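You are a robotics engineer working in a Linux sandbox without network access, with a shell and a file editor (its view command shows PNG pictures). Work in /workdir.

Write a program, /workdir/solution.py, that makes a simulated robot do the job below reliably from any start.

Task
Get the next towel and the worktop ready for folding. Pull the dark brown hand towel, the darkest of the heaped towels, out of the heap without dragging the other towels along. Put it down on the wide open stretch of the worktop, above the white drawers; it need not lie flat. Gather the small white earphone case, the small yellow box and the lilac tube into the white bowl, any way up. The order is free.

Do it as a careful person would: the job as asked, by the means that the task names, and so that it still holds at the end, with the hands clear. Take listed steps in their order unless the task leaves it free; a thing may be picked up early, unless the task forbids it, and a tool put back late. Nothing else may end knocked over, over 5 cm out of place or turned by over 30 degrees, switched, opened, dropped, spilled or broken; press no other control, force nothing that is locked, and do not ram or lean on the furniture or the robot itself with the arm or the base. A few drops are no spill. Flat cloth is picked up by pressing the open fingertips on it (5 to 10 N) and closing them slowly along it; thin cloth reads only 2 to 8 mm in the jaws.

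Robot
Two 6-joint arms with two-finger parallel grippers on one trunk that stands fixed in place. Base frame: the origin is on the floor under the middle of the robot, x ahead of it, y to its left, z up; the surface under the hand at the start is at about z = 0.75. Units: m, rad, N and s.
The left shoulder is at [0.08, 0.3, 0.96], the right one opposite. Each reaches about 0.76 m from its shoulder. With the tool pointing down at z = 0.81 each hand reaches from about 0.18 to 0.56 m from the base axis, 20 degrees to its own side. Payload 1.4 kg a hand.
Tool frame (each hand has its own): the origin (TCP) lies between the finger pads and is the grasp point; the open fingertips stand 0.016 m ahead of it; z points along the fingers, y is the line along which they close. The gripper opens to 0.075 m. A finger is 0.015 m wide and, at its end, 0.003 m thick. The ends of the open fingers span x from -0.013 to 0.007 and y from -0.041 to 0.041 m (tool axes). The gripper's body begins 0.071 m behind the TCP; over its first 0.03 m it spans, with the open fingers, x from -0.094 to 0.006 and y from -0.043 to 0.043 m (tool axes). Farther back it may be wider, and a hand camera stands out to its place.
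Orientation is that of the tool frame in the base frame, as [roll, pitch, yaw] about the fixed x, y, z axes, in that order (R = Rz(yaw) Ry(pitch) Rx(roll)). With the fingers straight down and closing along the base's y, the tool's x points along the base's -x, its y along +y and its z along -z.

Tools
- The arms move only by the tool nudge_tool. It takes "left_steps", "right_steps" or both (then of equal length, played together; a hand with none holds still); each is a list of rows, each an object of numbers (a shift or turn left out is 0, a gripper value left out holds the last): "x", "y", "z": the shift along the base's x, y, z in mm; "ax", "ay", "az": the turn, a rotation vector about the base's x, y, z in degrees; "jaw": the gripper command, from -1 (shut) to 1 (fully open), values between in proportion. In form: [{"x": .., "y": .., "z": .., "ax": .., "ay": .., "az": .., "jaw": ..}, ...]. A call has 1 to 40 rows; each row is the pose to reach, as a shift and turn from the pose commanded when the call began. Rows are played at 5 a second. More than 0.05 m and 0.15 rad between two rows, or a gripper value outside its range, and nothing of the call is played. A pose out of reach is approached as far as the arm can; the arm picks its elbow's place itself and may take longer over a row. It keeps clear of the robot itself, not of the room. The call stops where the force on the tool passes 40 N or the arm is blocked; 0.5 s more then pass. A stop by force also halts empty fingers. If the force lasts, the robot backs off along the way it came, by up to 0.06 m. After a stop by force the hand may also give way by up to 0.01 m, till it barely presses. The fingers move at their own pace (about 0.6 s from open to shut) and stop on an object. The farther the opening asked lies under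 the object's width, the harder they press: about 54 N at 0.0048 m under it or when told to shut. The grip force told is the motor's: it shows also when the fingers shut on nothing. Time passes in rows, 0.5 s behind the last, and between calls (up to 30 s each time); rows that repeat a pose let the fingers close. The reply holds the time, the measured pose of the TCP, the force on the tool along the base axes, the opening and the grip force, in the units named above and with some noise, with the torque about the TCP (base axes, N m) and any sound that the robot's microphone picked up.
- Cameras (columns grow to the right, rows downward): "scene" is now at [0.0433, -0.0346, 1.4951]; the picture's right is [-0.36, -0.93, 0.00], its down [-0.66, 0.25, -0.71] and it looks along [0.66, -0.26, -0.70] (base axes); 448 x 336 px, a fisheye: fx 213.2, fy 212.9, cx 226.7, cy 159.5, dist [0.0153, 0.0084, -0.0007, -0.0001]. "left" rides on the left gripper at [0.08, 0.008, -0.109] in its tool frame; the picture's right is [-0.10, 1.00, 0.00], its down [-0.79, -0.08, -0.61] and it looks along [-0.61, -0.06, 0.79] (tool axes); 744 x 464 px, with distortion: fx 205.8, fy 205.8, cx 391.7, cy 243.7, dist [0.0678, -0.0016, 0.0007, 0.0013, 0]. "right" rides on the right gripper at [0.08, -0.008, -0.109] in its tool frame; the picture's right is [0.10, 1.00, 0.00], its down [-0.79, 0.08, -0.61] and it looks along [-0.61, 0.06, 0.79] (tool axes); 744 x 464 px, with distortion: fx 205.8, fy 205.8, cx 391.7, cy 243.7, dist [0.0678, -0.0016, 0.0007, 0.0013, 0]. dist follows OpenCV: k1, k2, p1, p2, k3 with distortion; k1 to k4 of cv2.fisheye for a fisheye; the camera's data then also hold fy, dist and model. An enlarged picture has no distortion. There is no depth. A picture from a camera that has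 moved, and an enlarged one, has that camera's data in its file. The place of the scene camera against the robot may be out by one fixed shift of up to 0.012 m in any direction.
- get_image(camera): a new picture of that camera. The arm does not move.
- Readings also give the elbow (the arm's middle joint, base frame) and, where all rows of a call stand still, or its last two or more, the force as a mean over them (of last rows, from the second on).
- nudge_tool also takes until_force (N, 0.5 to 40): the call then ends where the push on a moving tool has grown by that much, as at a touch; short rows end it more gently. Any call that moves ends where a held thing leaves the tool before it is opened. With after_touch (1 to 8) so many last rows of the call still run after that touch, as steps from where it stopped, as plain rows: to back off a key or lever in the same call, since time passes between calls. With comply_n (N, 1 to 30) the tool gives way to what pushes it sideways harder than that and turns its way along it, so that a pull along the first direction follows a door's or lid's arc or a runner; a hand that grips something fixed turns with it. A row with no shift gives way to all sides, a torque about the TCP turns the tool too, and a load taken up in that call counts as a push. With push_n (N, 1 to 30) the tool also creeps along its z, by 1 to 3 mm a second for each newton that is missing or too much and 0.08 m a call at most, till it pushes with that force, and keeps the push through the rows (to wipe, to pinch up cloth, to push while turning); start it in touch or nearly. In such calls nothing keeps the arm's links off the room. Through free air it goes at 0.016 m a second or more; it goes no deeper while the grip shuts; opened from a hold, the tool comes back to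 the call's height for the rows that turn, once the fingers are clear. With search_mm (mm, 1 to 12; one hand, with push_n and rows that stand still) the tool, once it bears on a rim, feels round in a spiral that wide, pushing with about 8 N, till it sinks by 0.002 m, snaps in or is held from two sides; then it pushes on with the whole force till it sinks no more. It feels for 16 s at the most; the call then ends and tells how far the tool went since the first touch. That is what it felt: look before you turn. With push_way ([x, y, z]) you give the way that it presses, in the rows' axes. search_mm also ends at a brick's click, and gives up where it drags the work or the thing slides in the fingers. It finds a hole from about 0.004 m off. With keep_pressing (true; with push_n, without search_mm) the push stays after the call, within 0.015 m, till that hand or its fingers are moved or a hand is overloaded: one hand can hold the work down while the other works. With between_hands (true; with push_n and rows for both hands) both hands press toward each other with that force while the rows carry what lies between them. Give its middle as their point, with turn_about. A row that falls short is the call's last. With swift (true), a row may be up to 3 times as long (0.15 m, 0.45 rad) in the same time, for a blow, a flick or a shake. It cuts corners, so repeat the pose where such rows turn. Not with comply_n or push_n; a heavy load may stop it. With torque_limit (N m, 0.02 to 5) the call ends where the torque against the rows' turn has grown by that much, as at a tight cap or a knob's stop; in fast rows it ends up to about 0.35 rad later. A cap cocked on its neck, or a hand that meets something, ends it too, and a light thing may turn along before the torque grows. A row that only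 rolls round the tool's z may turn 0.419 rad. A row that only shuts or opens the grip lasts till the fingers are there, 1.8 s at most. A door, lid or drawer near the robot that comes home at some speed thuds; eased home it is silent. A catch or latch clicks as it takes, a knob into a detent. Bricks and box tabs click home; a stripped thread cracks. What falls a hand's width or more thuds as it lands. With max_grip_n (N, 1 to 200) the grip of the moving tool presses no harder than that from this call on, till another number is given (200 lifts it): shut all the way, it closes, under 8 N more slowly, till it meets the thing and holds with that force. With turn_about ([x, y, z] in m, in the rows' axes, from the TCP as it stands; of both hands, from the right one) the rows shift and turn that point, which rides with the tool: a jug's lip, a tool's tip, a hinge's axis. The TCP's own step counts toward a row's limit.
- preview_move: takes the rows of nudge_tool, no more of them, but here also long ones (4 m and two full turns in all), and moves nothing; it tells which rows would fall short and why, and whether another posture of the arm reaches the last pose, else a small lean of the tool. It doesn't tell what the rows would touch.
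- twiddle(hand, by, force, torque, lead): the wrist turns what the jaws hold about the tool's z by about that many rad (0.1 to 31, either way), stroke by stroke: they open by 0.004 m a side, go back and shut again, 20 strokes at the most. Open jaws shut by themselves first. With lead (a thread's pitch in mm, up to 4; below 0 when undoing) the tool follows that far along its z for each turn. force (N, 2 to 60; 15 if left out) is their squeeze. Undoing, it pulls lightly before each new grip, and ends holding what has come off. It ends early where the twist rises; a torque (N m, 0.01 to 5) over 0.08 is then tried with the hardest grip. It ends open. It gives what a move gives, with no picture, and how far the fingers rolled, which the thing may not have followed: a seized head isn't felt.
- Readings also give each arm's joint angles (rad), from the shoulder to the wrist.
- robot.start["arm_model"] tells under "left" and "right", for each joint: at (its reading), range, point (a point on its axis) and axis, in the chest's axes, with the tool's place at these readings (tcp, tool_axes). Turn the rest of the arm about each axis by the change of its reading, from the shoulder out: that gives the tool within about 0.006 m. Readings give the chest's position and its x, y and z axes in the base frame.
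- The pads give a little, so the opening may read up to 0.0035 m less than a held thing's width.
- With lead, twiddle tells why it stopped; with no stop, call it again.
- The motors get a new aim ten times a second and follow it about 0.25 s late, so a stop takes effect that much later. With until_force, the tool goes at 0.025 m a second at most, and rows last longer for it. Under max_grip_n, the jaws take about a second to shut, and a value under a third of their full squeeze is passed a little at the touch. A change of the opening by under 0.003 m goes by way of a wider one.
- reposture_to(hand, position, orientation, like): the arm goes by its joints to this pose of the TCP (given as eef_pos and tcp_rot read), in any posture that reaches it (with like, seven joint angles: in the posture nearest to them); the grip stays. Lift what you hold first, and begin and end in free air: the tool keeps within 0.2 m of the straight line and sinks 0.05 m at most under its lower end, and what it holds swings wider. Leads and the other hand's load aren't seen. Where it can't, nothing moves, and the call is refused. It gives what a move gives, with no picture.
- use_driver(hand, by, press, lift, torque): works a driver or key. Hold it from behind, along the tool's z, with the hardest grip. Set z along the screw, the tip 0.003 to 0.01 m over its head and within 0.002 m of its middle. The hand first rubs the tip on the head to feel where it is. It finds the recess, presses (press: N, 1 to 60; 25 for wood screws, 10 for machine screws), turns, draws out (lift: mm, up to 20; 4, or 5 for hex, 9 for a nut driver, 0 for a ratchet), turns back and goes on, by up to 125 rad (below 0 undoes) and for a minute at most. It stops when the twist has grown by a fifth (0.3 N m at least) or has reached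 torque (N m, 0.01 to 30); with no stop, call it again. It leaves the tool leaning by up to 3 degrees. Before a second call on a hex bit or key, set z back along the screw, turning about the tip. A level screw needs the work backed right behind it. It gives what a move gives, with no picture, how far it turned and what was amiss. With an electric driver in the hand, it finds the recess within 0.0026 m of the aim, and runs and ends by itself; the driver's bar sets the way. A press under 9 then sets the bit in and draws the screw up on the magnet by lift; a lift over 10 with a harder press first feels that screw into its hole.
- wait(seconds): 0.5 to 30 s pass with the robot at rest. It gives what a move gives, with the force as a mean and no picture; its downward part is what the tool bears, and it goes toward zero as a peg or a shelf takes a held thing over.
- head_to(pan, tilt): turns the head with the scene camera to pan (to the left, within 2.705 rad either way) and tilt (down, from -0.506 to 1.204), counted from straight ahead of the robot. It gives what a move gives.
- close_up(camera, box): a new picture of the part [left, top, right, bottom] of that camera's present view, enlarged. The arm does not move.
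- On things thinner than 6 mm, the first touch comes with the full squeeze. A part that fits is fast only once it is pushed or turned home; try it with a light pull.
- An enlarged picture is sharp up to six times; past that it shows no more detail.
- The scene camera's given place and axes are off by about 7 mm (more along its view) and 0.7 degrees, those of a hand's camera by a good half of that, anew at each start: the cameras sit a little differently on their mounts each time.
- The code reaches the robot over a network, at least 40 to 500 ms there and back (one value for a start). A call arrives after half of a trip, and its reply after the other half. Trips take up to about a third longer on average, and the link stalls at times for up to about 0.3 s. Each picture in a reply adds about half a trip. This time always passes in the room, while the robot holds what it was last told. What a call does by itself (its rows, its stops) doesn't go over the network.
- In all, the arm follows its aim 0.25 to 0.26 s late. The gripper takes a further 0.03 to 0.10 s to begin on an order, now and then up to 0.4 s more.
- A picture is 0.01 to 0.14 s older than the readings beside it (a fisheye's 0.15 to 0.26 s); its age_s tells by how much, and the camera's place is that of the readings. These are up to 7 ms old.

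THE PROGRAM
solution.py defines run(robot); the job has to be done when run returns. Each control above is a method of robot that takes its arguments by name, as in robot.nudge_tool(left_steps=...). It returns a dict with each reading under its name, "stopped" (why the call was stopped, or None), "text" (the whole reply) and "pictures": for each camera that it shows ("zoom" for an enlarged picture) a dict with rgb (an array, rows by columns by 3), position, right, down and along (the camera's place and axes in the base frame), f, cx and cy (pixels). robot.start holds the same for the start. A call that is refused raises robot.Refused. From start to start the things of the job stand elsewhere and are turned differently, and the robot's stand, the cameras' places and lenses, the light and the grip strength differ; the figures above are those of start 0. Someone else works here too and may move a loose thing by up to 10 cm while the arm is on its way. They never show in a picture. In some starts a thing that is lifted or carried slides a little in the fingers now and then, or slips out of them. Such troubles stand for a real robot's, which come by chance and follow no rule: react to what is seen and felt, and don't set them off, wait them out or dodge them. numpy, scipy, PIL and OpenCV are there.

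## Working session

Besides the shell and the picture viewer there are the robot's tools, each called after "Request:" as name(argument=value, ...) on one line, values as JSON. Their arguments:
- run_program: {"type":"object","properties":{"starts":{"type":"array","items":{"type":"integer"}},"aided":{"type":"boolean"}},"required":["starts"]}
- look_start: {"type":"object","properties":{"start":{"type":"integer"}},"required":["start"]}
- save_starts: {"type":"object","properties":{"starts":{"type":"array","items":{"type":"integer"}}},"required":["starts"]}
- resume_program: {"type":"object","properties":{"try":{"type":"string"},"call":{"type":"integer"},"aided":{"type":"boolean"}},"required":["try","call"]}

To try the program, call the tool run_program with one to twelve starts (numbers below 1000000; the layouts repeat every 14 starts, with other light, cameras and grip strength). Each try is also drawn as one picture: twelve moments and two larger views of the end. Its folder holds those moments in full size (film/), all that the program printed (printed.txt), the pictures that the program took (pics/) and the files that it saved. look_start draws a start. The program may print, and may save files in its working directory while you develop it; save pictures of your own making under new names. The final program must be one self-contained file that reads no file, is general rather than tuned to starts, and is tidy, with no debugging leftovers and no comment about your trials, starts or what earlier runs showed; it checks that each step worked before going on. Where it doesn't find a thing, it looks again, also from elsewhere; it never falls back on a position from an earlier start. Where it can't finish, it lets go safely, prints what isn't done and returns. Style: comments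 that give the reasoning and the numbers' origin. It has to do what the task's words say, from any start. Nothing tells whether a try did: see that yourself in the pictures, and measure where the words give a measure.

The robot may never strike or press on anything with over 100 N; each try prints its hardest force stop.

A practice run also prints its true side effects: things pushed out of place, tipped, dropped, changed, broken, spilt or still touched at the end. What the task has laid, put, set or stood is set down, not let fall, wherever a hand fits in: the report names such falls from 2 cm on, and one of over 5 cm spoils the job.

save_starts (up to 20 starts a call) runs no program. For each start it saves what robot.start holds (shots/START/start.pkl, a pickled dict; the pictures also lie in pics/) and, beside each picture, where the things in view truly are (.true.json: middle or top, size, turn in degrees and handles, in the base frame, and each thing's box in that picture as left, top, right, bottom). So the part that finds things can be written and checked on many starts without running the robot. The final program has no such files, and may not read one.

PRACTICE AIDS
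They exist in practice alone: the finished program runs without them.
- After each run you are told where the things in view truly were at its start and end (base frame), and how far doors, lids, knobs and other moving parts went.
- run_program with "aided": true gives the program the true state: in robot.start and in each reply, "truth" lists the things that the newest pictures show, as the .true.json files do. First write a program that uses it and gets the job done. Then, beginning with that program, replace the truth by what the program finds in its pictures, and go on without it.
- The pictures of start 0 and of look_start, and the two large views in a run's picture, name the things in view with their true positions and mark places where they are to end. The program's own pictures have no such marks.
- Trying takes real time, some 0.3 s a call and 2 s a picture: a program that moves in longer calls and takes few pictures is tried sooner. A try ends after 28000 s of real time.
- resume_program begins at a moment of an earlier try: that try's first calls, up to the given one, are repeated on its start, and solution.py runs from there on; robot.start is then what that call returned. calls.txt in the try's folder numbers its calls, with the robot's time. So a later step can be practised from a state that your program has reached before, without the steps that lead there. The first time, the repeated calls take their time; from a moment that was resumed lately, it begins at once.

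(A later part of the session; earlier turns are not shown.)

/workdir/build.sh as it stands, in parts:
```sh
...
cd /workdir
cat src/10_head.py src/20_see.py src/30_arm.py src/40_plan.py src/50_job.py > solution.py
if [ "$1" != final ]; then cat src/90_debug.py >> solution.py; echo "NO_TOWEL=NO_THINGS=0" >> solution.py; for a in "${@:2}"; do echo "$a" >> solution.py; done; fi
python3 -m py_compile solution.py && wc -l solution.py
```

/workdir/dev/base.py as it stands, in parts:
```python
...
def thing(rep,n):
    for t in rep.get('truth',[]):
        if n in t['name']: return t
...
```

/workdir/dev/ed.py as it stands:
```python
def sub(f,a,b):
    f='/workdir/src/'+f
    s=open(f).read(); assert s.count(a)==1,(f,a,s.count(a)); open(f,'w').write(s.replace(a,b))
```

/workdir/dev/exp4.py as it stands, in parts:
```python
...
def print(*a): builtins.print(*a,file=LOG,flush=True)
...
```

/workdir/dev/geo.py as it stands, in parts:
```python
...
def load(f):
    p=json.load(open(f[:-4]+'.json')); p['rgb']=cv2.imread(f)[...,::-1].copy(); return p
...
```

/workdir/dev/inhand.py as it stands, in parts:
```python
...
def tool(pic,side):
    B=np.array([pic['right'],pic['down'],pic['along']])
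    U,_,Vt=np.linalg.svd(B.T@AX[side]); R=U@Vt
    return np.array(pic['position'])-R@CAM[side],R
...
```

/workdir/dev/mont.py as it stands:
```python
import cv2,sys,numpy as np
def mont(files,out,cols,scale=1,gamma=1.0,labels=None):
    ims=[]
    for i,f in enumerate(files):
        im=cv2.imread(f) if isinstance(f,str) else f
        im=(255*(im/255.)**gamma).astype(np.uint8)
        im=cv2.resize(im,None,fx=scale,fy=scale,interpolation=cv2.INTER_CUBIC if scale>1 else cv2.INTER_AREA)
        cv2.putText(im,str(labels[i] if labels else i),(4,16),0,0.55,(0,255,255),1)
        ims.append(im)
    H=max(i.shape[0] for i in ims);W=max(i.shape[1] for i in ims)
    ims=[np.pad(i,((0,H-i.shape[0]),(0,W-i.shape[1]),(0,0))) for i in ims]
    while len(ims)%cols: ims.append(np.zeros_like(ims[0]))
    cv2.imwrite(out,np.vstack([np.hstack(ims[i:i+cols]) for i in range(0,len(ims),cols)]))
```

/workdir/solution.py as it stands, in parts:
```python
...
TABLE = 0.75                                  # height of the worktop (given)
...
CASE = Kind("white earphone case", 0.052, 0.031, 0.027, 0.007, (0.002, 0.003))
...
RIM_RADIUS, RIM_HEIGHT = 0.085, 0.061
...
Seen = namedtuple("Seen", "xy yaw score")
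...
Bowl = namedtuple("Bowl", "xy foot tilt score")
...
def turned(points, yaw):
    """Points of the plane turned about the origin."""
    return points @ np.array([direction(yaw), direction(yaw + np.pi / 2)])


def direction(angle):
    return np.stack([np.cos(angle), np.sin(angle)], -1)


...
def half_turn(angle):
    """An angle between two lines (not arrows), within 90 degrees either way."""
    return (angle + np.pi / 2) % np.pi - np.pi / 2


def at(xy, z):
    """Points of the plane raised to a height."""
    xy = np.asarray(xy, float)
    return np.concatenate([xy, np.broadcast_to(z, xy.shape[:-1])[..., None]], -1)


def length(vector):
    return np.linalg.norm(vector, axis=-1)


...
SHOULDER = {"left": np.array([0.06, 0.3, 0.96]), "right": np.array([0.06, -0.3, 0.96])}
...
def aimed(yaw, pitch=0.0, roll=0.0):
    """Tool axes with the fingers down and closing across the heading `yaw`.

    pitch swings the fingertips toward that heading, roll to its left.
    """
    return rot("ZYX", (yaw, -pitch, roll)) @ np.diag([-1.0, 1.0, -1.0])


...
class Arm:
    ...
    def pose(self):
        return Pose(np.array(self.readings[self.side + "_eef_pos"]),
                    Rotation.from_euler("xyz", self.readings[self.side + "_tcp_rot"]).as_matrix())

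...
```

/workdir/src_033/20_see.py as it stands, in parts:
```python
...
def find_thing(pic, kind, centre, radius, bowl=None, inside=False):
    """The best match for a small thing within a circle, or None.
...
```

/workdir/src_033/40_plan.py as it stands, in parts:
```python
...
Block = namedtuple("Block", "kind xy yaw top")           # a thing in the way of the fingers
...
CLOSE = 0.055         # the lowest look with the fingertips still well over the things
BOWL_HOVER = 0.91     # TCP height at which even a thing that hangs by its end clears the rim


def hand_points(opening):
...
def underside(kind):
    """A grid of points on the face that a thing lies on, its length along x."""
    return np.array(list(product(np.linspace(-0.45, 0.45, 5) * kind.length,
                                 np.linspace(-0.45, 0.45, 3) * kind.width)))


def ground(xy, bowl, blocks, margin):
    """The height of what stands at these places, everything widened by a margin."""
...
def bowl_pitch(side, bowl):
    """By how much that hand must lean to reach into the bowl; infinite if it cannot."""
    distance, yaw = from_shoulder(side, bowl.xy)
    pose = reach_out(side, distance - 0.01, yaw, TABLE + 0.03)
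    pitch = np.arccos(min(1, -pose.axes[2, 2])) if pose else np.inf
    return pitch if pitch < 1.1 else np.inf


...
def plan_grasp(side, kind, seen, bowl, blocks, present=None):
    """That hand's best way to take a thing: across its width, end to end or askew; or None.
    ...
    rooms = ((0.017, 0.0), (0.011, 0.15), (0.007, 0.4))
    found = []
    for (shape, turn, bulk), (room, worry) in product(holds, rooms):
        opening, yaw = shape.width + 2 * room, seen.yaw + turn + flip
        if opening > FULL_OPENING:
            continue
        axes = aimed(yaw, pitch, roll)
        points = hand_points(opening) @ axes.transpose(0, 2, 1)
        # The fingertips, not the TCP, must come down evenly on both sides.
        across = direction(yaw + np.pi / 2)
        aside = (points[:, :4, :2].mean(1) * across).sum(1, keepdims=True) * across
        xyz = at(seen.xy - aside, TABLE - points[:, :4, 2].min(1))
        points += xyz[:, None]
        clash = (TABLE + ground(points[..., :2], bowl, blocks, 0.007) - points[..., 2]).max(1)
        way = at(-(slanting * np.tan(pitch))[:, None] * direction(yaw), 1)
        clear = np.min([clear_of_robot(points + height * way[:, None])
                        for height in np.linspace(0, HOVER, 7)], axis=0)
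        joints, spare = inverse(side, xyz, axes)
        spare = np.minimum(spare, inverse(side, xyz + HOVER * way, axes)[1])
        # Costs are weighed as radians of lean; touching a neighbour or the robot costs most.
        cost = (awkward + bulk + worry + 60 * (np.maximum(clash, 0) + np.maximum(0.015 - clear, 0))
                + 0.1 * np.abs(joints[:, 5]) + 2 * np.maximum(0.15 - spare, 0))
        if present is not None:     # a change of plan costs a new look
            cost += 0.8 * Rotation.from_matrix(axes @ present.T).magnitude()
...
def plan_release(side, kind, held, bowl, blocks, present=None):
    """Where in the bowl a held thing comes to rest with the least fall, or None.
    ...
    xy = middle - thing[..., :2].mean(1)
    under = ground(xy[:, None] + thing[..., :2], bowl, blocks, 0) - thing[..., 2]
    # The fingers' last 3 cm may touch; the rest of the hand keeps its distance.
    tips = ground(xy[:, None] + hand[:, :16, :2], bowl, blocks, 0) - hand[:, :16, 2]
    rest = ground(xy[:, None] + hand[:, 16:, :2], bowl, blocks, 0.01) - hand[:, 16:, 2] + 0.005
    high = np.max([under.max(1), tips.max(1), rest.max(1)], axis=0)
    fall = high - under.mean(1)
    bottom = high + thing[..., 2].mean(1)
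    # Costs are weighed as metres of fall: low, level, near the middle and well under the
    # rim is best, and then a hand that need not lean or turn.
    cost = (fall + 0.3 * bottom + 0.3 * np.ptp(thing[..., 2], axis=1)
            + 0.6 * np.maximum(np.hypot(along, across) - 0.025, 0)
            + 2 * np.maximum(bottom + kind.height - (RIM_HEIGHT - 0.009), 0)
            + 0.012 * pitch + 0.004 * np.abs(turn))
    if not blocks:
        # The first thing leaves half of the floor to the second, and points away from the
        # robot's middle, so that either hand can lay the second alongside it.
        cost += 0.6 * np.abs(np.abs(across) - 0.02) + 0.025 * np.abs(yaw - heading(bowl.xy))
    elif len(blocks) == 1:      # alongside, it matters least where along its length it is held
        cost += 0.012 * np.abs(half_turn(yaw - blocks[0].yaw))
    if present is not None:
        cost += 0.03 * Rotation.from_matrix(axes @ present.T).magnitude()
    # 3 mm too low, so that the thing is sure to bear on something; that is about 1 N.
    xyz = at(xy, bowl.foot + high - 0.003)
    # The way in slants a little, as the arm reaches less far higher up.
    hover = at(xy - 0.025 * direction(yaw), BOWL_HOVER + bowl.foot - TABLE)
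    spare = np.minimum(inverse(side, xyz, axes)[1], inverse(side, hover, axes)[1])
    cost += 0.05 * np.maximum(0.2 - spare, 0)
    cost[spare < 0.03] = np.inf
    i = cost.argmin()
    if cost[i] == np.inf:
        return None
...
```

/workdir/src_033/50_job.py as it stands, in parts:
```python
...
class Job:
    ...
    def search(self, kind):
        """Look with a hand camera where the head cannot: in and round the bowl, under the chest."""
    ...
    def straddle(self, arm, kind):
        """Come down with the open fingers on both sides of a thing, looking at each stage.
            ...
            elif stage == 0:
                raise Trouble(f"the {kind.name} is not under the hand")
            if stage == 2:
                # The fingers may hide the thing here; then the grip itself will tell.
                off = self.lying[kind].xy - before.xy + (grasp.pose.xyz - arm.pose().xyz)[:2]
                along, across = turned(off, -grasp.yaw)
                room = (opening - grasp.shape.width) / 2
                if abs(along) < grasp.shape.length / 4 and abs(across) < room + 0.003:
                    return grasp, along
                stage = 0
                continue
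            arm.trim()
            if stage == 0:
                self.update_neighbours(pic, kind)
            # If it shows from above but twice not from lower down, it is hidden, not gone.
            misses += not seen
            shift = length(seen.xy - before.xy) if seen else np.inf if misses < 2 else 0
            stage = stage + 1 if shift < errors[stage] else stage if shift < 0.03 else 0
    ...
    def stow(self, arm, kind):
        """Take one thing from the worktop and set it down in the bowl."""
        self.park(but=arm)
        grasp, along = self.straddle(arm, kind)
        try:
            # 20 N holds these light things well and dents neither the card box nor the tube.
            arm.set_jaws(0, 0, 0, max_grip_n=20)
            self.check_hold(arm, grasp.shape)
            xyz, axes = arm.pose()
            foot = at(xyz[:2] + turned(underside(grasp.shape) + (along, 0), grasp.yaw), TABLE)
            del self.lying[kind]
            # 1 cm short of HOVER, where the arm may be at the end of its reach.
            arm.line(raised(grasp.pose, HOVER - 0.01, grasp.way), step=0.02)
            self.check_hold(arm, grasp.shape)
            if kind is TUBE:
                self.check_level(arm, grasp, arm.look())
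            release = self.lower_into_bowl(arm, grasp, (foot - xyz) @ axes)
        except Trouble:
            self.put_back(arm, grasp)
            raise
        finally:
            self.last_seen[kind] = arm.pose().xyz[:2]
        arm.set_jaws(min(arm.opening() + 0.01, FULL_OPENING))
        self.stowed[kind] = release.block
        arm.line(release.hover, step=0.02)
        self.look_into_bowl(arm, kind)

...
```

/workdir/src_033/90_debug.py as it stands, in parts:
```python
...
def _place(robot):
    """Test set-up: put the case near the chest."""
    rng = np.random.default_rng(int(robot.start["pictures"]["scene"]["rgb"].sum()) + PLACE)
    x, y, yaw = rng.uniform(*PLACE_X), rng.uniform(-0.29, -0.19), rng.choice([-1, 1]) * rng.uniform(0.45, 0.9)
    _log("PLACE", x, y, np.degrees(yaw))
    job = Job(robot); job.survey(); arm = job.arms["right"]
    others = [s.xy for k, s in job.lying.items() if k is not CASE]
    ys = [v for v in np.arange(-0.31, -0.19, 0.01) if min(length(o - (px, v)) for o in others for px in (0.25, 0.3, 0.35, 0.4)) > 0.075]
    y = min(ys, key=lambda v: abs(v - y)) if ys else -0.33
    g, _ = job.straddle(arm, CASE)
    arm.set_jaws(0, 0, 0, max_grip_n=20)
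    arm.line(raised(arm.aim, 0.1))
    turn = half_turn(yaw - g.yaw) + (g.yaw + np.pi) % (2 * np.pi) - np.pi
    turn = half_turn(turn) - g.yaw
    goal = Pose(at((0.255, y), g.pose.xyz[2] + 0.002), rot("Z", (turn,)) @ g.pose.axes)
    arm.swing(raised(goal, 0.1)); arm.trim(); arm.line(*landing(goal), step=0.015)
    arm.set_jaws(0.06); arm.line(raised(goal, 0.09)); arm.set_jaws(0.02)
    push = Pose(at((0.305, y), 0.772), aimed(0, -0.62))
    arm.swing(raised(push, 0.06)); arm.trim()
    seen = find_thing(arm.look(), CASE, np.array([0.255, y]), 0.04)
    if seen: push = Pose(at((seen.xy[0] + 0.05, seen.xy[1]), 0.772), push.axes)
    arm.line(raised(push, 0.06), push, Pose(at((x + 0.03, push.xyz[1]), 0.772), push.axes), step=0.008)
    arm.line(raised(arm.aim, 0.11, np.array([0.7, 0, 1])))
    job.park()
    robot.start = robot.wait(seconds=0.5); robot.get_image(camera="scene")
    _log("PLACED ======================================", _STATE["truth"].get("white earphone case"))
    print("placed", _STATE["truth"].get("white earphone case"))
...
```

View /tmp/m1.png

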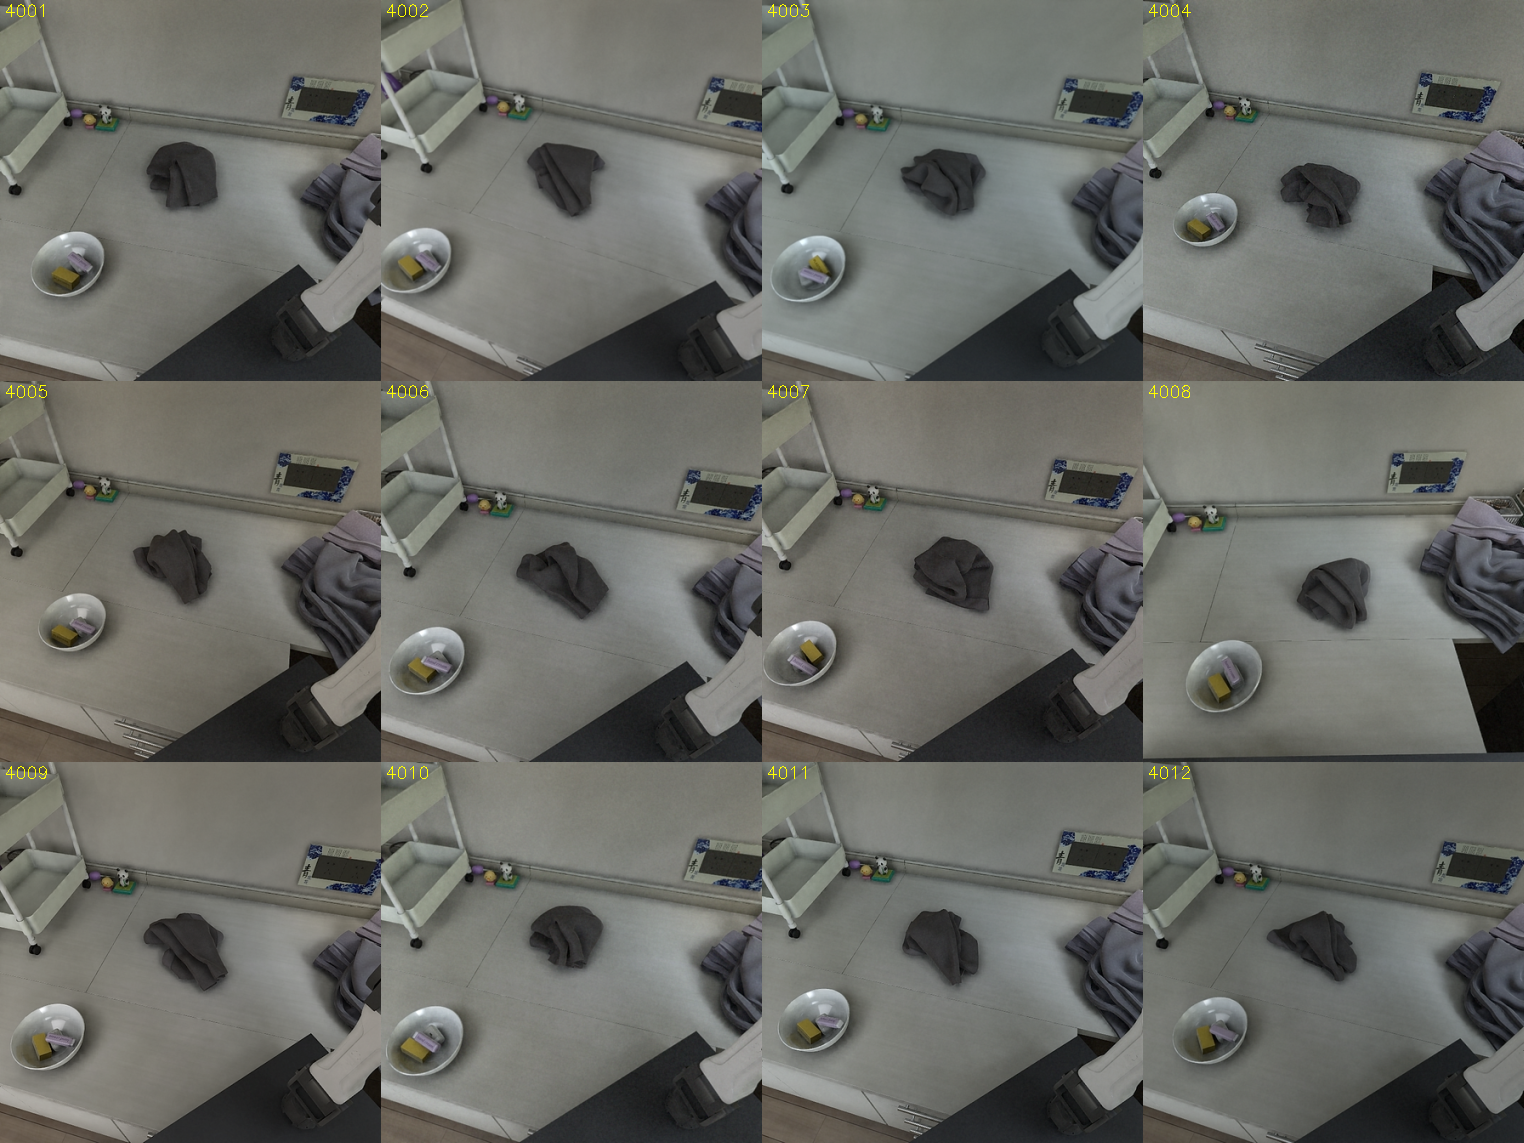

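View /tmp/m2.png

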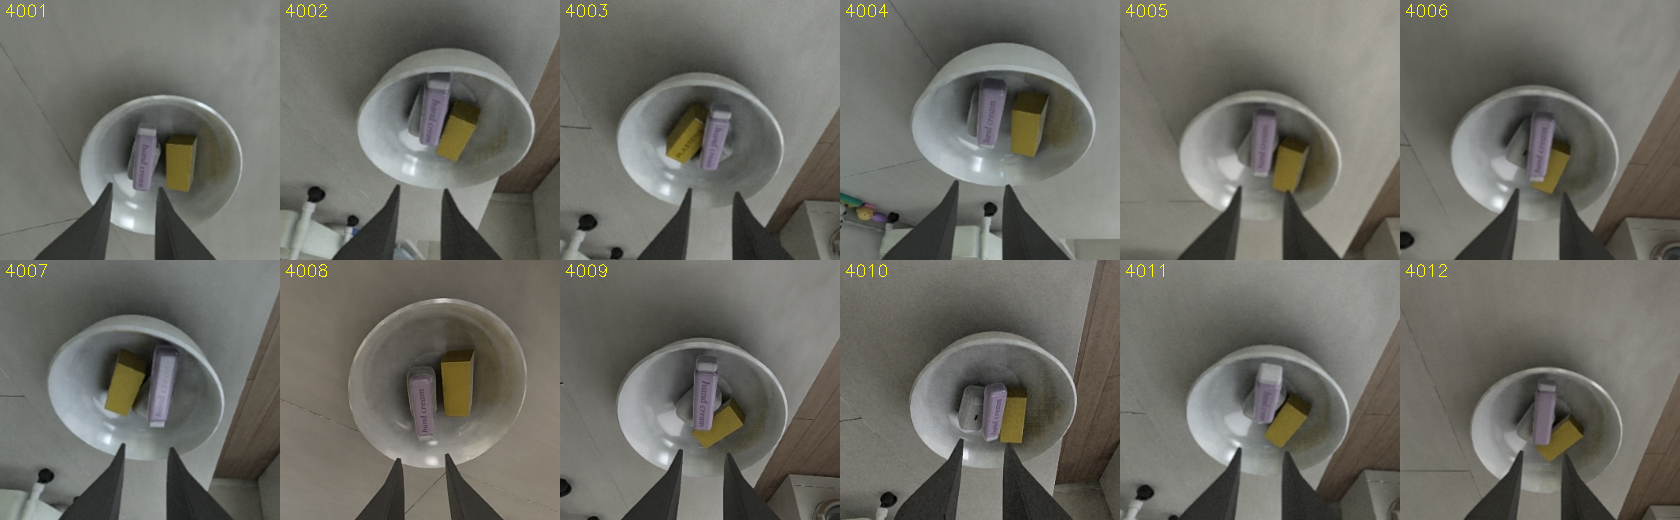

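```bash
cd /workdir && cat > /tmp/b7.py <<'EOF'
import re,glob,numpy as np
rows=[]
for f in sorted(glob.glob('runs/0[12]*_start*/log.txt')):
    if int(f[5:8])<13: continue
    last={}; plan=None
    for l in open(f):
        m=re.search(r'TRUTH (.*) \[(.*)\] yaw (\S+) tilt (\S+)',l)
        if m: last[m[1].split()[-1]]=(np.array(eval('['+m[2]+']')),m[4])
        m=re.search(r'plan_release (\w+) tube.*-> .*\(tube, \[([^\]]*)\], (\S+), (\S+)\)\)',l)
        if m: plan=(np.array(m[2].split(),float),float(m[3]),float(m[4]))
    if 'tube' in last and 'bowl' in last and plan:
        d=last['tube'][0]-last['bowl'][0]
        if np.hypot(*d[:2])<0.09:
            u=np.array([np.cos(plan[1]),np.sin(plan[1])])
            rows.append((last['tube'][0][2],np.hypot(*d[:2]),plan[0]@u,d[:2]@u,float(last['tube'][1])))
r=np.array(rows); np.set_printoptions(precision=3,suppress=True,linewidth=160)
print(len(r)); print(r[np.argsort(-r[:,0])][:10]); print('planned along',r[:,2].mean(),'true',r[:,3].mean(),'err sd',(r[:,3]-r[:,2]).std())
print(np.unique(r[:,2].round(2),return_counts=True))
EOF
python3 /tmp/b7.py; python3 - <<'EOF'
import sys; sys.path.insert(0,'/workdir/dev')
import cv2
from mont import mont
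d='/workdir/runs/033_start4011/pics/'
fs=['098_right','103_right','106_right','113_right']
ims=[cv2.imread(d+f+'.png')[60:330,270:520] for f in fs]
d='/workdir/runs/033_start4009/pics/'; ims.append(cv2.imread(d+'077_right.png')[60:330,270:520])
d='/workdir/runs/033_start4012/pics/'; ims.append(cv2.imread(d+'097_right.png')[60:330,270:520])
mont(ims,'/tmp/m1.png',6,1.0,0.8,fs+['4009','4012'])
EOF
```

```text
47
[[ 0.798  0.029 -0.01  -0.028 10.   ]
 [ 0.798  0.029 -0.02  -0.029  2.   ]
 [ 0.796  0.031 -0.03  -0.031  9.   ]
 [ 0.796  0.008 -0.02  -0.005  0.   ]
 [ 0.795  0.027 -0.02  -0.026 17.   ]
 [ 0.795  0.016  0.     0.008  2.   ]
 [ 0.795  0.019 -0.01  -0.003  6.   ]
 [ 0.794  0.019 -0.02  -0.017  7.   ]
 [ 0.794  0.03  -0.02  -0.018 14.   ]
 [ 0.793  0.029 -0.02  -0.028 26.   ]]
planned along -0.01574164808332978 true -0.018383368469973606 err sd 0.00743784558810886
(array([-0.03, -0.02, -0.01,  0.  ,  0.01]), array([ 2, 33,  5,  4,  3]))
```

View /tmp/m1.png

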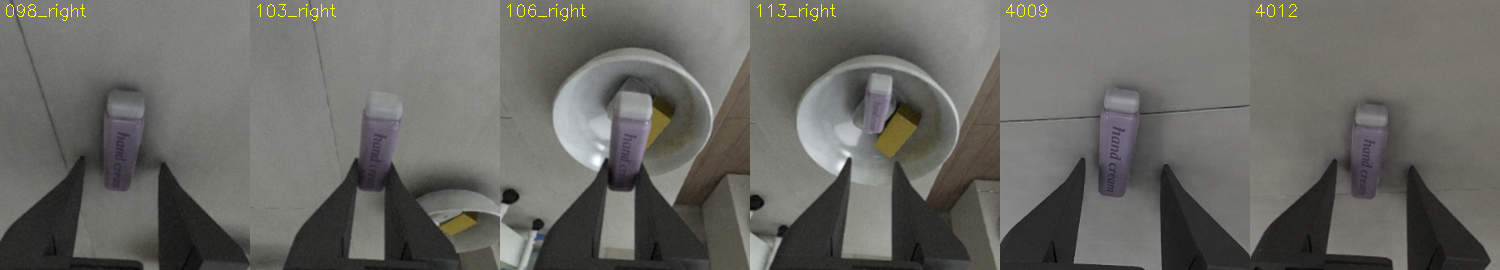

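```bash
cd /workdir && cat > /tmp/b8.py <<'EOF'
import re,glob,numpy as np
A={}
for f in sorted(glob.glob('runs/0[12]*_start*/log.txt')):
    if int(f[5:8])<13: continue
    for l in open(f):
        m=re.search(r'straddle  (\w+) (\w+) -> .*lean (\d+).*, (\S+)\)$',l)
        if m: A.setdefault(m[2],[]).append(float(m[4]))
for k,v in A.items(): print(k,len(v),'along mean %.4f sd %.4f min %.3f max %.3f'%(np.mean(v),np.std(v),min(v),max(v)))
# from the pictures of the held tube: where its lilac part is against the pads, in the grasp's level frame
exec(open('/tmp/b3.py').read().split('def droop')[0])
R=pickle.load(open('/tmp/rows.pkl','rb')); out=[]
for i,(b,_,a) in enumerate(R['tube']):
    side=a[:-4].split('_')[-1]; pic=load(a)
    for k in ('position','right','down','along'): pic[k]=np.array(pic[k])
    p,Rm=tool(pic,side)
    seen=S.find_thing(pic,S.TUBE,p[:2],0.04)
    if seen:
        fwd=-Rm[:2,0]/np.linalg.norm(Rm[:2,0]); pad=p+Rm@np.array([-0.004,0,0.006])
        out.append((seen.xy-pad[:2])@fwd)
out=np.array(out); print('lilac middle ahead of the pads: n %d mean %.4f sd %.4f min %.3f max %.3f'%(len(out),out.mean(),out.std(),out.min(),out.max()))
EOF
python3 /tmp/b8.py
```

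```text
case 64 along mean -0.0031 sd 0.0038 min -0.012 max 0.005
box 47 along mean -0.0017 sd 0.0033 min -0.010 max 0.004
tube 50 along mean -0.0014 sd 0.0029 min -0.011 max 0.007
lilac middle ahead of the pads: n 112 mean -0.0066 sd 0.0035 min -0.020 max 0.006
```

```bash
cd /workdir && cat > /tmp/e2.py <<'EOF'
import sys; sys.path.insert(0,'dev')
from ed import sub
sub('40_plan.py','''        # The fingertips, not the TCP, must come down evenly on both sides.
        across = direction(yaw + np.pi / 2)
        aside = (points[:, :4, :2].mean(1) * across).sum(1, keepdims=True) * across
        xyz = at(seen.xy - aside, TABLE - points[:, :4, 2].min(1))
''','''        # The fingertips, not the TCP, must come down evenly on both sides, and the pads
        # must meet the thing's middle, or it is apt to swing round in them.
        along, across = direction(yaw), direction(yaw + np.pi / 2)
        aside = (points[:, :4, :2].mean(1) * across).sum(1, keepdims=True) * across
        ahead = ((axes @ PADS)[:, :2] * along).sum(1, keepdims=True) * along
        xyz = at(seen.xy - aside - ahead, TABLE - points[:, :4, 2].min(1))
''')
sub('40_plan.py','''        way = at(-(slanting * np.tan(pitch))[:, None] * direction(yaw), 1)
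''','''        way = at(-(slanting * np.tan(pitch))[:, None] * along, 1)
''')
sub('40_plan.py','''BOWL_HOVER = 0.91     # TCP height at which even a thing that hangs by its end clears the rim
''','''BOWL_HOVER = 0.91     # TCP height at which even a thing that hangs by its end clears the rim
PADS = np.array([-0.004, 0, 0.006])     # the middle of the fingers' last 2 cm, in tool axes
''')
sub('40_plan.py','''    # Costs are weighed as metres of fall: low, level, near the middle and well under the
    # rim is best, and then a hand that need not lean or turn.
    cost = (fall + 0.3 * bottom + 0.3 * np.ptp(thing[..., 2], axis=1)
            + 0.6 * np.maximum(np.hypot(along, across) - 0.025, 0)
''','''    farthest = length((xy - bowl.xy)[:, None] + thing[..., :2]).max(1)
    # Costs are weighed as metres of fall: low, level, near the middle, with the ends 3 cm
    # inside the rim and well under it is best, and then a hand that need not lean or turn.
    cost = (fall + 0.3 * bottom + 0.3 * np.ptp(thing[..., 2], axis=1)
            + 0.6 * np.maximum(np.hypot(along, across) - 0.025, 0)
            + np.maximum(farthest - (RIM_RADIUS - 0.03), 0)
''')
sub('50_job.py','''                    return grasp, along
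''','''                    return grasp
''')
sub('50_job.py','''        grasp, along = self.straddle(arm, kind)
''','''        grasp = self.straddle(arm, kind)
''')
sub('50_job.py','''            xyz, axes = arm.pose()
            foot = at(xyz[:2] + turned(underside(grasp.shape) + (along, 0), grasp.yaw), TABLE)
            del self.lying[kind]
''','''            # The jaws have centred it between them, but not along its length.
            xyz, axes = arm.pose()
            along, _ = turned(self.lying.pop(kind).xy - xyz[:2], -grasp.yaw)
            foot = at(xyz[:2] + turned(underside(grasp.shape) + (along, 0), grasp.yaw), TABLE)
''')
sub('90_debug.py','''    g, _ = job.straddle(arm, CASE)''','''    g = job.straddle(arm, CASE)''')
EOF
python3 /tmp/e2.py && ./build.sh final && cp solution.py /tmp/new.py && cat > /tmp/b9.py <<'EOF'
import numpy as np, importlib.util
def mod(p):
    spec=importlib.util.spec_from_file_location('S',p); S=importlib.util.module_from_spec(spec); spec.loader.exec_module(S); return S
M=[mod('dev/final_v3.py'),mod('/tmp/new.py')]
from multiprocessing import Pool
def one(seed):
    g=np.random.default_rng(seed); out=[]
    d=g.uniform(0.42,0.67); a=g.uniform(-0.4,0.4); off=g.normal(0,0.004,(2,2)); yy=g.normal(0,0.35,2); sg=g.choice([-1,1])
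    for S in M:
        xy=S.SHOULDER['right'][:2]+d*S.direction(0.75)
        bowl=S.Bowl(xy,S.TABLE,None,1); lean=S.bowl_pitch('right',bowl)
        gp=round(min(0.6*lean,0.35)/0.1745)*0.1745
        ax=S.aimed(0,gp); row=[]
        u=S.direction(0.3+a+np.pi/2)*sg
        blocks=[S.Block(S.CASE,xy-0.016*u+off[0],0.3+a+yy[0]/2,0.035),S.Block(S.BOX,xy+0.023*u+off[1],0.3+a+yy[1],0.037)]
        for kind,nb in ((S.CASE,0),(S.BOX,1),(S.TUBE,2)):
            held=(S.at(S.underside(kind),-0.016))@ax
            r=S.plan_release('right',kind,held,bowl,blocks[:nb])
            pts=r.pose.xyz+held@r.pose.axes.T
            gr=S.ground(pts[:,:2],bowl,blocks[:nb],0)
            row+=[r.block.xy@S.direction(r.block.yaw),S.length(pts[:,:2]-xy).max(),r.block.top,np.ptp(pts[:,2]),(pts[:,2]-S.TABLE+0.003-gr).min()]
        out.append(row)
    return out
with Pool(8) as p: R=np.array(p.map(one,range(48)))
np.set_printoptions(precision=4,suppress=True,linewidth=170)
for k,n in enumerate(('case','box','tube')):
    for m in (0,1): print(n,'old new'.split()[m],'along,far,top,slope,gap mean',R[:,m,5*k:5*k+5].mean(0),'min along %.3f'%R[:,m,5*k].min(),'max',R[:,m,5*k+1:5*k+5].max(0))
EOF
python3 /tmp/b9.py; python3 dev/fake.py 0 14 2>&1 | grep -v "^Done" | cut -c1-190; awk 'length>100' solution.py | wc -l; sed -n 1,30p dev/feas.py
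```

```text
1303 solution.py
case old along,far,top,slope,gap mean [0.0048 0.0435 0.0369 0.0089 0.0003] min along -0.000 max [0.0475 0.0391 0.019  0.002 ]
case new along,far,top,slope,gap mean [0.0048 0.0435 0.0369 0.0089 0.0003] min along -0.000 max [0.0475 0.0391 0.019  0.002 ]
box old along,far,top,slope,gap mean [0.0046 0.0515 0.04   0.0108 0.0008] min along -0.010 max [0.06   0.0442 0.022  0.0029]
box new along,far,top,slope,gap mean [0.0029 0.0508 0.0403 0.0106 0.0006] min along -0.020 max [0.0564 0.0562 0.022  0.0029]
tube old along,far,top,slope,gap mean [-0.0188  0.0571  0.0488  0.0082  0.0001] min along -0.030 max [0.0666 0.0528 0.0231 0.0017]
tube new along,far,top,slope,gap mean [-0.0133  0.0525  0.0488  0.0091  0.0004] min along -0.020 max [0.0586 0.0526 0.0231 0.0023]
0 107 53 case r z0.767 l20 r0 o17 > l44 [ 10. -20.] t-30 z0.781 |  box r z0.767 l20 r0 o17 > l44 [10. 25.] t0 z0.789 | tube r z0.767 l20 r0 o17 > l40 [-20. -20.] t-30 z0.798
14 107 53 case r z0.767 l20 r0 o17 > l44 [ 10. -20.] t-30 z0.781 |  box r z0.767 l20 r0 o17 > l44 [10. 25.] t0 z0.789 | tube r z0.767 l20 r0 o17 > l40 [-20. -20.] t-30 z0.798
0
import sys; sys.path.insert(0,'/workdir')
import solution as S, numpy as np, time
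bowl=S.Bowl(np.array([0.51,0.04]),0.75,np.zeros(2),1)
t=time.time()
for y in (-0.3,-0.24,-0.16,-0.1):
  print('y',y)
  for x in (0.14,0.15,0.16,0.17,0.18,0.19,0.2,0.22,0.24):
    row=[]
    for yaw in range(0,180,20):
        seen=S.Seen(np.array([x,y]),np.radians(yaw),1)
        g=[(S.plan_grasp(s,S.CASE,seen,bowl,[]),s) for s in ('right','left')]
        g=[a for a in g if a[0]]
        if not g: row.append('      -       '); continue
        b,s=min(g,key=lambda a:a[0].cost)
        z=b.pose.axes[:,2]; p=np.degrees(np.arctan2(z[:2]@S.direction(b.yaw),-z[2])); r=np.degrees(np.arcsin(z[:2]@S.direction(b.yaw+np.pi/2)))
        row.append(f"{s[0]}{'/' if abs(b.way[:2]).max()>0 else '|'}{p:3.0f},{r:3.0f},{b.opening*1000:2.0f} {b.cost:.1f}"[:14].ljust(14))
    print(x,' '.join(row))
print(time.time()-t)
```

```bash
cd /workdir && cat > /tmp/e3.py <<'EOF'
import sys; sys.path.insert(0,'dev')
from ed import sub
sub('40_plan.py','''    farthest = length((xy - bowl.xy)[:, None] + thing[..., :2]).max(1)
    # Costs are weighed as metres of fall: low, level, near the middle, with the ends 3 cm
    # inside the rim and well under it is best, and then a hand that need not lean or turn.
''','''    # Costs are weighed as metres of fall: low, level, near the middle and well under the
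    # rim is best, and then a hand that need not lean or turn.
''')
sub('40_plan.py','''            + np.maximum(farthest - (RIM_RADIUS - 0.03), 0)
''','')
sub('40_plan.py','''        cost += 0.012 * np.abs(half_turn(yaw - blocks[0].yaw))
''','''        cost += 0.012 * np.abs(half_turn(yaw - blocks[0].yaw))
    else:       # on top of the others, its ends keep 3 cm inside the rim: it may land 2 cm off
        farthest = length((xy - bowl.xy)[:, None] + thing[..., :2]).max(1)
        cost += np.maximum(farthest - (RIM_RADIUS - 0.03), 0)
''')
EOF
python3 /tmp/e3.py && ./build.sh final && cp solution.py /tmp/new.py && python3 /tmp/b9.py | tail -4; cat > /tmp/b10.py <<'EOF'
exec(open('/tmp/b9.py').read().split('from multi')[0])
from multiprocessing import Pool
def one(a):
    x,y,yaw=a; out=[]
    for S in M:
        bowl=S.Bowl(np.array([0.51,0.04]),0.75,np.zeros(2),1)
        g=[S.plan_grasp(s,S.CASE,S.Seen(np.array([x,y]),np.radians(yaw),1),bowl,[]) for s in ('right','left')]
        out.append(min([q.cost for q in g if q] or [np.inf]))
    return out
with Pool(8) as p:
    for x in (0.17,0.18,0.19,0.21,0.24,0.3,0.62):
        R=np.array(p.map(one,[(x,y,yaw) for y in (-0.3,-0.2,-0.1) for yaw in range(0,180,20)]))
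        ok=np.isfinite(R); print(x,'feasible old/new',ok.sum(0),'mean cost',R[ok.all(1)].mean(0).round(2) if ok.all(1).any() else '')
EOF
python3 /tmp/b10.py; for i in 1 3 5; do python3 dev/fake.py $i 2>&1 | cut -c1-190; done; awk 'length>100' solution.py | wc -l
```

```text
1304 solution.py
box old along,far,top,slope,gap mean [0.0046 0.0515 0.04   0.0108 0.0008] min along -0.010 max [0.06   0.0442 0.022  0.0029]
box new along,far,top,slope,gap mean [0.0046 0.0515 0.04   0.0108 0.0008] min along -0.010 max [0.06   0.0442 0.022  0.0029]
tube old along,far,top,slope,gap mean [-0.0188  0.0571  0.0488  0.0082  0.0001] min along -0.030 max [0.0666 0.0528 0.0231 0.0017]
tube new along,far,top,slope,gap mean [-0.0133  0.0525  0.0488  0.0091  0.0004] min along -0.020 max [0.0586 0.0526 0.0231 0.0023]
0.17 feasible old/new [27 27] mean cost [2.23 2.27]
0.18 feasible old/new [27 27] mean cost [1.79 1.84]
0.19 feasible old/new [27 27] mean cost [1.37 1.41]
0.21 feasible old/new [27 27] mean cost [0.73 0.76]
0.24 feasible old/new [27 27] mean cost [0.49 0.5 ]
0.3 feasible old/new [27 27] mean cost [0.3  0.32]
0.62 feasible old/new [27 27] mean cost [0.72 0.7 ]
Done.
1 100 52 case r z0.767 l10 r0 o17 > l28 [ 10. -20.] t-30 z0.776 |  box r z0.767 l10 r0 o17 > l32 [-0. 25.] t-30 z0.782 | tube r z0.767 l10 r0 o17 > l20 [-20. -15.] t-15 z0.801
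Done.
3 108 53 case l z0.767 l10 r0 o17 > l8 [-0. 20.] t30 z0.774 |  box r z0.767 l10 r0 o17 > l32 [ 10. -25.] t-30 z0.779 | tube r z0.767 l20 r0 o17 > l28 [-10.  20.] t0 z0.799
Done.
5 113 54 case l z0.767 l30 r0 o17 > l28 [-0. 20.] t30 z0.774 |  box l z0.767 l10 r0 o17 > l8 [ -0. -25.] t30 z0.778 | tube r z0.767 l10 r-0 o17 > l24 [-10.  20.] t-15 z0.798
0
```

Request:
run_program(starts=[5002,5003,5004,5005,5006,5007,5008,5009,5010,5011,5012,5013])

```text
start 5002: the program ran to its end; ended at 206 s after 162 calls; force stops 0; side effects: none; picture: runs/034_start5002/film.png
truly, at the start (base frame, m): dark brown hand towel middle [0.738, -0.401, 0.763], its own corners [[0.821, -0.534, 0.753], [0.536, -0.434, 0.754], [0.586, -0.484, 0.754], [0.799, -0.559, 0.759]], 27% lying open; folding top top [0.6, 0.11, 0.75], turned -90.0 degrees; white earphone case middle [0.369, 0.077, 0.763], turned -94.0 degrees; white bowl middle [0.34, 0.253, 0.781], turned -16.0 degrees; yellow plaster box middle [0.293, 0.108, 0.763], turned 79.0 degrees; lilac hand cream tube middle [0.466, 0.031, 0.758], turned 61.0 degrees
truly, at the end (base frame, m): dark brown hand towel middle [0.647, -0.007, 0.779], its own corners [[0.611, -0.041, 0.753], [0.567, 0.076, 0.753], [0.556, -0.027, 0.753], [0.654, -0.034, 0.753]], 18% lying open; folding top top [0.6, 0.11, 0.75], turned -90.0 degrees; white earphone case middle [0.352, 0.242, 0.773], turned 34.0 degrees; white bowl middle [0.34, 0.253, 0.781], turned -16.0 degrees; yellow plaster box middle [0.319, 0.273, 0.774], turned 136.0 degrees; lilac hand cream tube middle [0.345, 0.245, 0.796], turned 124.0 degrees; clear box lid middle [0.303, -0.738, 0.833], turned to -0.0 degrees (shut 0.0, open 100.0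); black brush case middle [0.308, -0.66, 0.788], turned -90.0 degrees; grey make-up box middle [0.308, -0.724, 0.786], turned -90.0 degrees; lilac face cloth middle [-0.109, -0.801, 0.753], its own corners [[-0.273, -0.651, 0.753], [-0.259, -0.953, 0.753], [0.045, -0.945, 0.753], [0.031, -0.643, 0.753]], 100% lying open; clear storage box middle [0.305, -0.738, 0.79], turned -90.0 degrees; sponge middle [0.1, -0.9, 0.766]; face towel carton middle [0.311, -0.802, 0.789], turned -90.0 degrees; trolley castor middle [0.557, 0.583, 0.778], turned to 0.0 degrees (shut 0.0, open 360.0); trolley wheel middle [0.552, 0.583, 0.765], turned to 0.0 degrees (shut 0.0, open 360.0)
truly, parts that move: clear box lid turns from 0 (shut) to 100 (open) degrees: -0 at the start, -0 to -0 on the way, -0 at the end; trolley castor turns from 0 (shut) to 360 (open) degrees: 0 at the start, 0 to 0 on the way, 0 at the end; trolley wheel turns from 0 (shut) to 360 (open) degrees: 0 at the start, 0 to 0 on the way, 0 at the end; left arm of the rose gold glasses turns from 0 (shut) to 90 (open) degrees: 0.5 at the start, 0.5 to 0.8 on the way, 0.8 at the end; right arm of the rose gold glasses turns from 0 (shut) to 90 (open) degrees: -0 at the start, -0 to -0 on the way, -0 at the end; black chest top drawer slides from 0 (shut) to 280 (open) mm: 0 at the start, 0 to 0 on the way, 0 at the end
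white earphone case: stopped in row 6 (left hand): the held thing left the tool; the commanded pose is now the measured one
lilac tube: stopped in row 6 (left hand): the held thing left the tool; the commanded pose is now the measured one
Done.

start 5003: the program ran to its end; ended at 213 s after 151 calls; force stops 0; side effects: none; picture: runs/034_start5003/film.png
truly, at the start (base frame, m): dark brown hand towel middle [0.274, -0.77, 0.763], its own corners [[0.238, -0.922, 0.753], [0.108, -0.651, 0.754], [0.108, -0.721, 0.754], [0.205, -0.925, 0.759]], 27% lying open; folding top top [0.537, -0.311, 0.75], turned -135.0 degrees; white earphone case middle [0.248, -0.134, 0.763], turned 66.0 degrees; white bowl middle [0.494, 0.084, 0.781], turned -142.0 degrees; yellow plaster box middle [0.334, -0.095, 0.763], turned 169.0 degrees; lilac hand cream tube middle [0.408, -0.261, 0.758], turned -147.0 degrees; top white drawer unit drawer middle [0.318, -0.275, 0.639], slid to 0.0 (shut 0.0, open 0.475)
truly, at the end (base frame, m): dark brown hand towel middle [0.604, -0.358, 0.783], its own corners [[0.712, -0.235, 0.757], [0.51, -0.336, 0.753], [0.54, -0.405, 0.753], [0.727, -0.332, 0.754]], 18% lying open; folding top top [0.537, -0.311, 0.75], turned -135.0 degrees; white earphone case middle [0.498, 0.066, 0.77], turned 11.0 degrees; white bowl middle [0.494, 0.083, 0.781], turned -142.0 degrees; yellow plaster box middle [0.492, 0.103, 0.773], turned -74.0 degrees; lilac hand cream tube middle [0.479, 0.055, 0.792], turned -31.0 degrees; slate grey hand towel middle [0.144, -0.726, 0.804], its own corners [[0.295, -0.785, 0.817], [0.016, -0.576, 0.735], [-0.055, -0.705, 0.819], [0.166, -0.941, 0.753]], 26% lying open; dark mauve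 bath towel middle [0.117, -0.79, 0.783], its own corners [[0.379, -0.775, 0.754], [-0.107, -0.792, 0.753], [-0.092, -0.699, 0.808], [0.343, -0.715, 0.825]], 12% lying open; black brush case middle [-0.213, -0.649, 0.788], turned -135.0 degrees; mauve grey bath towel middle [0.089, -0.884, 0.815], its own corners [[0.341, -0.83, 0.754], [-0.129, -0.743, 0.811], [-0.147, -0.826, 0.813], [0.343, -0.844, 0.831]], 13% lying open; clear box lid middle [-0.272, -0.701, 0.833], turned to -0.0 degrees (shut 0.0, open 100.0); grey make-up box middle [-0.259, -0.694, 0.786], turned -135.0 degrees; clear storage box middle [-0.271, -0.702, 0.79], turned -135.0 degrees
truly, parts that move: top white drawer unit drawer slides from 0 (shut) to 475 (open) mm: 0 at the start, 0 to 0 on the way, 0 at the end; clear box lid turns from 0 (shut) to 100 (open) degrees: -0 at the start, -0 to -0 on the way, -0 at the end; second white drawer unit drawer slides from 0 (shut) to 475 (open) mm: -0 at the start, -0 to -0 on the way, -0 at the end; third white drawer unit drawer slides from 0 (shut) to 475 (open) mm: 0 at the start, 0 to 0 on the way, 0 at the end; trolley castor turns from 0 (shut) to 360 (open) degrees: 0 at the start, 0 to 0 on the way, 0 at the end; trolley wheel turns from 0 (shut) to 360 (open) degrees: 0 at the start, 0 to 0 on the way, 0 at the end; right white cupboard door turns from 0 (shut) to 108 (open) degrees: 0 at the start, 0 to 0 on the way, 0 at the end; left arm of the rose gold glasses turns from 0 (shut) to 90 (open) degrees: 0.5 at the start, 0.5 to 0.8 on the way, 0.8 at the end
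white earphone case: the white earphone case is not under the hand
Done.

start 5004: the program ran to its end; ended at 159 s after 119 calls; force stops 0; side effects: none; picture: runs/034_start5004/film.png
truly, at the start (base frame, m): dark brown hand towel middle [0.274, -0.77, 0.763], its own corners [[0.238, -0.922, 0.753], [0.108, -0.651, 0.754], [0.108, -0.721, 0.754], [0.205, -0.925, 0.759]], 27% lying open; folding top top [0.537, -0.311, 0.75], turned -135.0 degrees; white earphone case middle [0.268, -0.255, 0.763], turned 116.0 degrees; white bowl middle [0.473, 0.094, 0.781], turned 142.0 degrees; yellow plaster box middle [0.351, -0.108, 0.763], turned 174.0 degrees; lilac hand cream tube middle [0.373, -0.229, 0.758], turned 76.0 degrees; top white drawer unit drawer middle [0.318, -0.275, 0.639], slid to 0.0 (shut 0.0, open 0.475)
truly, at the end (base frame, m): dark brown hand towel middle [0.624, -0.367, 0.784], its own corners [[0.661, -0.373, 0.753], [0.61, -0.29, 0.753], [0.502, -0.427, 0.754], [0.734, -0.366, 0.753]], 16% lying open; folding top top [0.537, -0.311, 0.75], turned -135.0 degrees; white earphone case middle [0.48, 0.079, 0.773], turned -163.0 degrees; white bowl middle [0.473, 0.094, 0.781], turned 142.0 degrees; yellow plaster box middle [0.465, 0.122, 0.774], turned 107.0 degrees; lilac hand cream tube middle [0.461, 0.082, 0.793], turned 117.0 degrees; slate grey hand towel middle [0.142, -0.725, 0.805], its own corners [[0.291, -0.786, 0.817], [0.014, -0.577, 0.734], [-0.055, -0.705, 0.819], [0.167, -0.937, 0.753]], 26% lying open; dark mauve bath towel middle [0.115, -0.788, 0.783], its own corners [[0.365, -0.742, 0.754], [-0.107, -0.793, 0.753], [-0.092, -0.699, 0.808], [0.338, -0.709, 0.829]], 12% lying open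; black brush case middle [-0.213, -0.649, 0.788], turned -135.0 degrees; mauve grey bath towel middle [0.089, -0.882, 0.814], its own corners [[0.335, -0.816, 0.754], [-0.13, -0.743, 0.811], [-0.146, -0.826, 0.814], [0.342, -0.84, 0.828]], 13% lying open; clear box lid middle [-0.272, -0.701, 0.833], turned to -0.0 degrees (shut 0.0, open 100.0); grey make-up box middle [-0.259, -0.694, 0.786], turned -135.0 degrees; clear storage box middle [-0.271, -0.702, 0.79], turned -135.0 degrees; face towel carton middle [-0.312, -0.752, 0.789], turned -135.0 degrees; black lipstick middle [-0.007, -1.006, 0.825], turned -35.0 degrees
truly, parts that move: top white drawer unit drawer slides from 0 (shut) to 475 (open) mm: 0 at the start, 0 to 0 on the way, 0 at the end; clear box lid turns from 0 (shut) to 100 (open) degrees: -0 at the start, -0 to -0 on the way, -0 at the end; second white drawer unit drawer slides from 0 (shut) to 475 (open) mm: -0 at the start, -0 to -0 on the way, -0 at the end; third white drawer unit drawer slides from 0 (shut) to 475 (open) mm: 0 at the start, 0 to 0 on the way, 0 at the end; trolley castor turns from 0 (shut) to 360 (open) degrees: 0 at the start, 0 to 0 on the way, 0 at the end; trolley wheel turns from 0 (shut) to 360 (open) degrees: 0 at the start, 0 to 0 on the way, 0 at the end; right white cupboard door turns from 0 (shut) to 108 (open) degrees: 0 at the start, 0 to 0 on the way, 0 at the end; left arm of the rose gold glasses turns from 0 (shut) to 90 (open) degrees: 0.5 at the start, 0.5 to 0.8 on the way, 0.8 at the end
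Done.

start 5005: the program ran to its end; ended at 187 s after 143 calls; force stops 0; side effects: none; picture: runs/034_start5005/film.png
truly, at the start (base frame, m): dark brown hand towel middle [0.345, -0.77, 0.763], its own corners [[0.309, -0.922, 0.753], [0.178, -0.651, 0.754], [0.178, -0.721, 0.754], [0.276, -0.925, 0.759]], 27% lying open; folding top top [0.608, -0.311, 0.75], turned -135.0 degrees; white earphone case middle [0.344, -0.177, 0.763], turned -49.0 degrees; white bowl middle [0.53, 0.065, 0.781], turned -146.0 degrees; yellow plaster box middle [0.388, -0.05, 0.763], turned 98.0 degrees; lilac hand cream tube middle [0.47, -0.182, 0.758], turned -49.0 degrees; top white drawer unit drawer middle [0.388, -0.275, 0.639], slid to 0.0 (shut 0.0, open 0.475)
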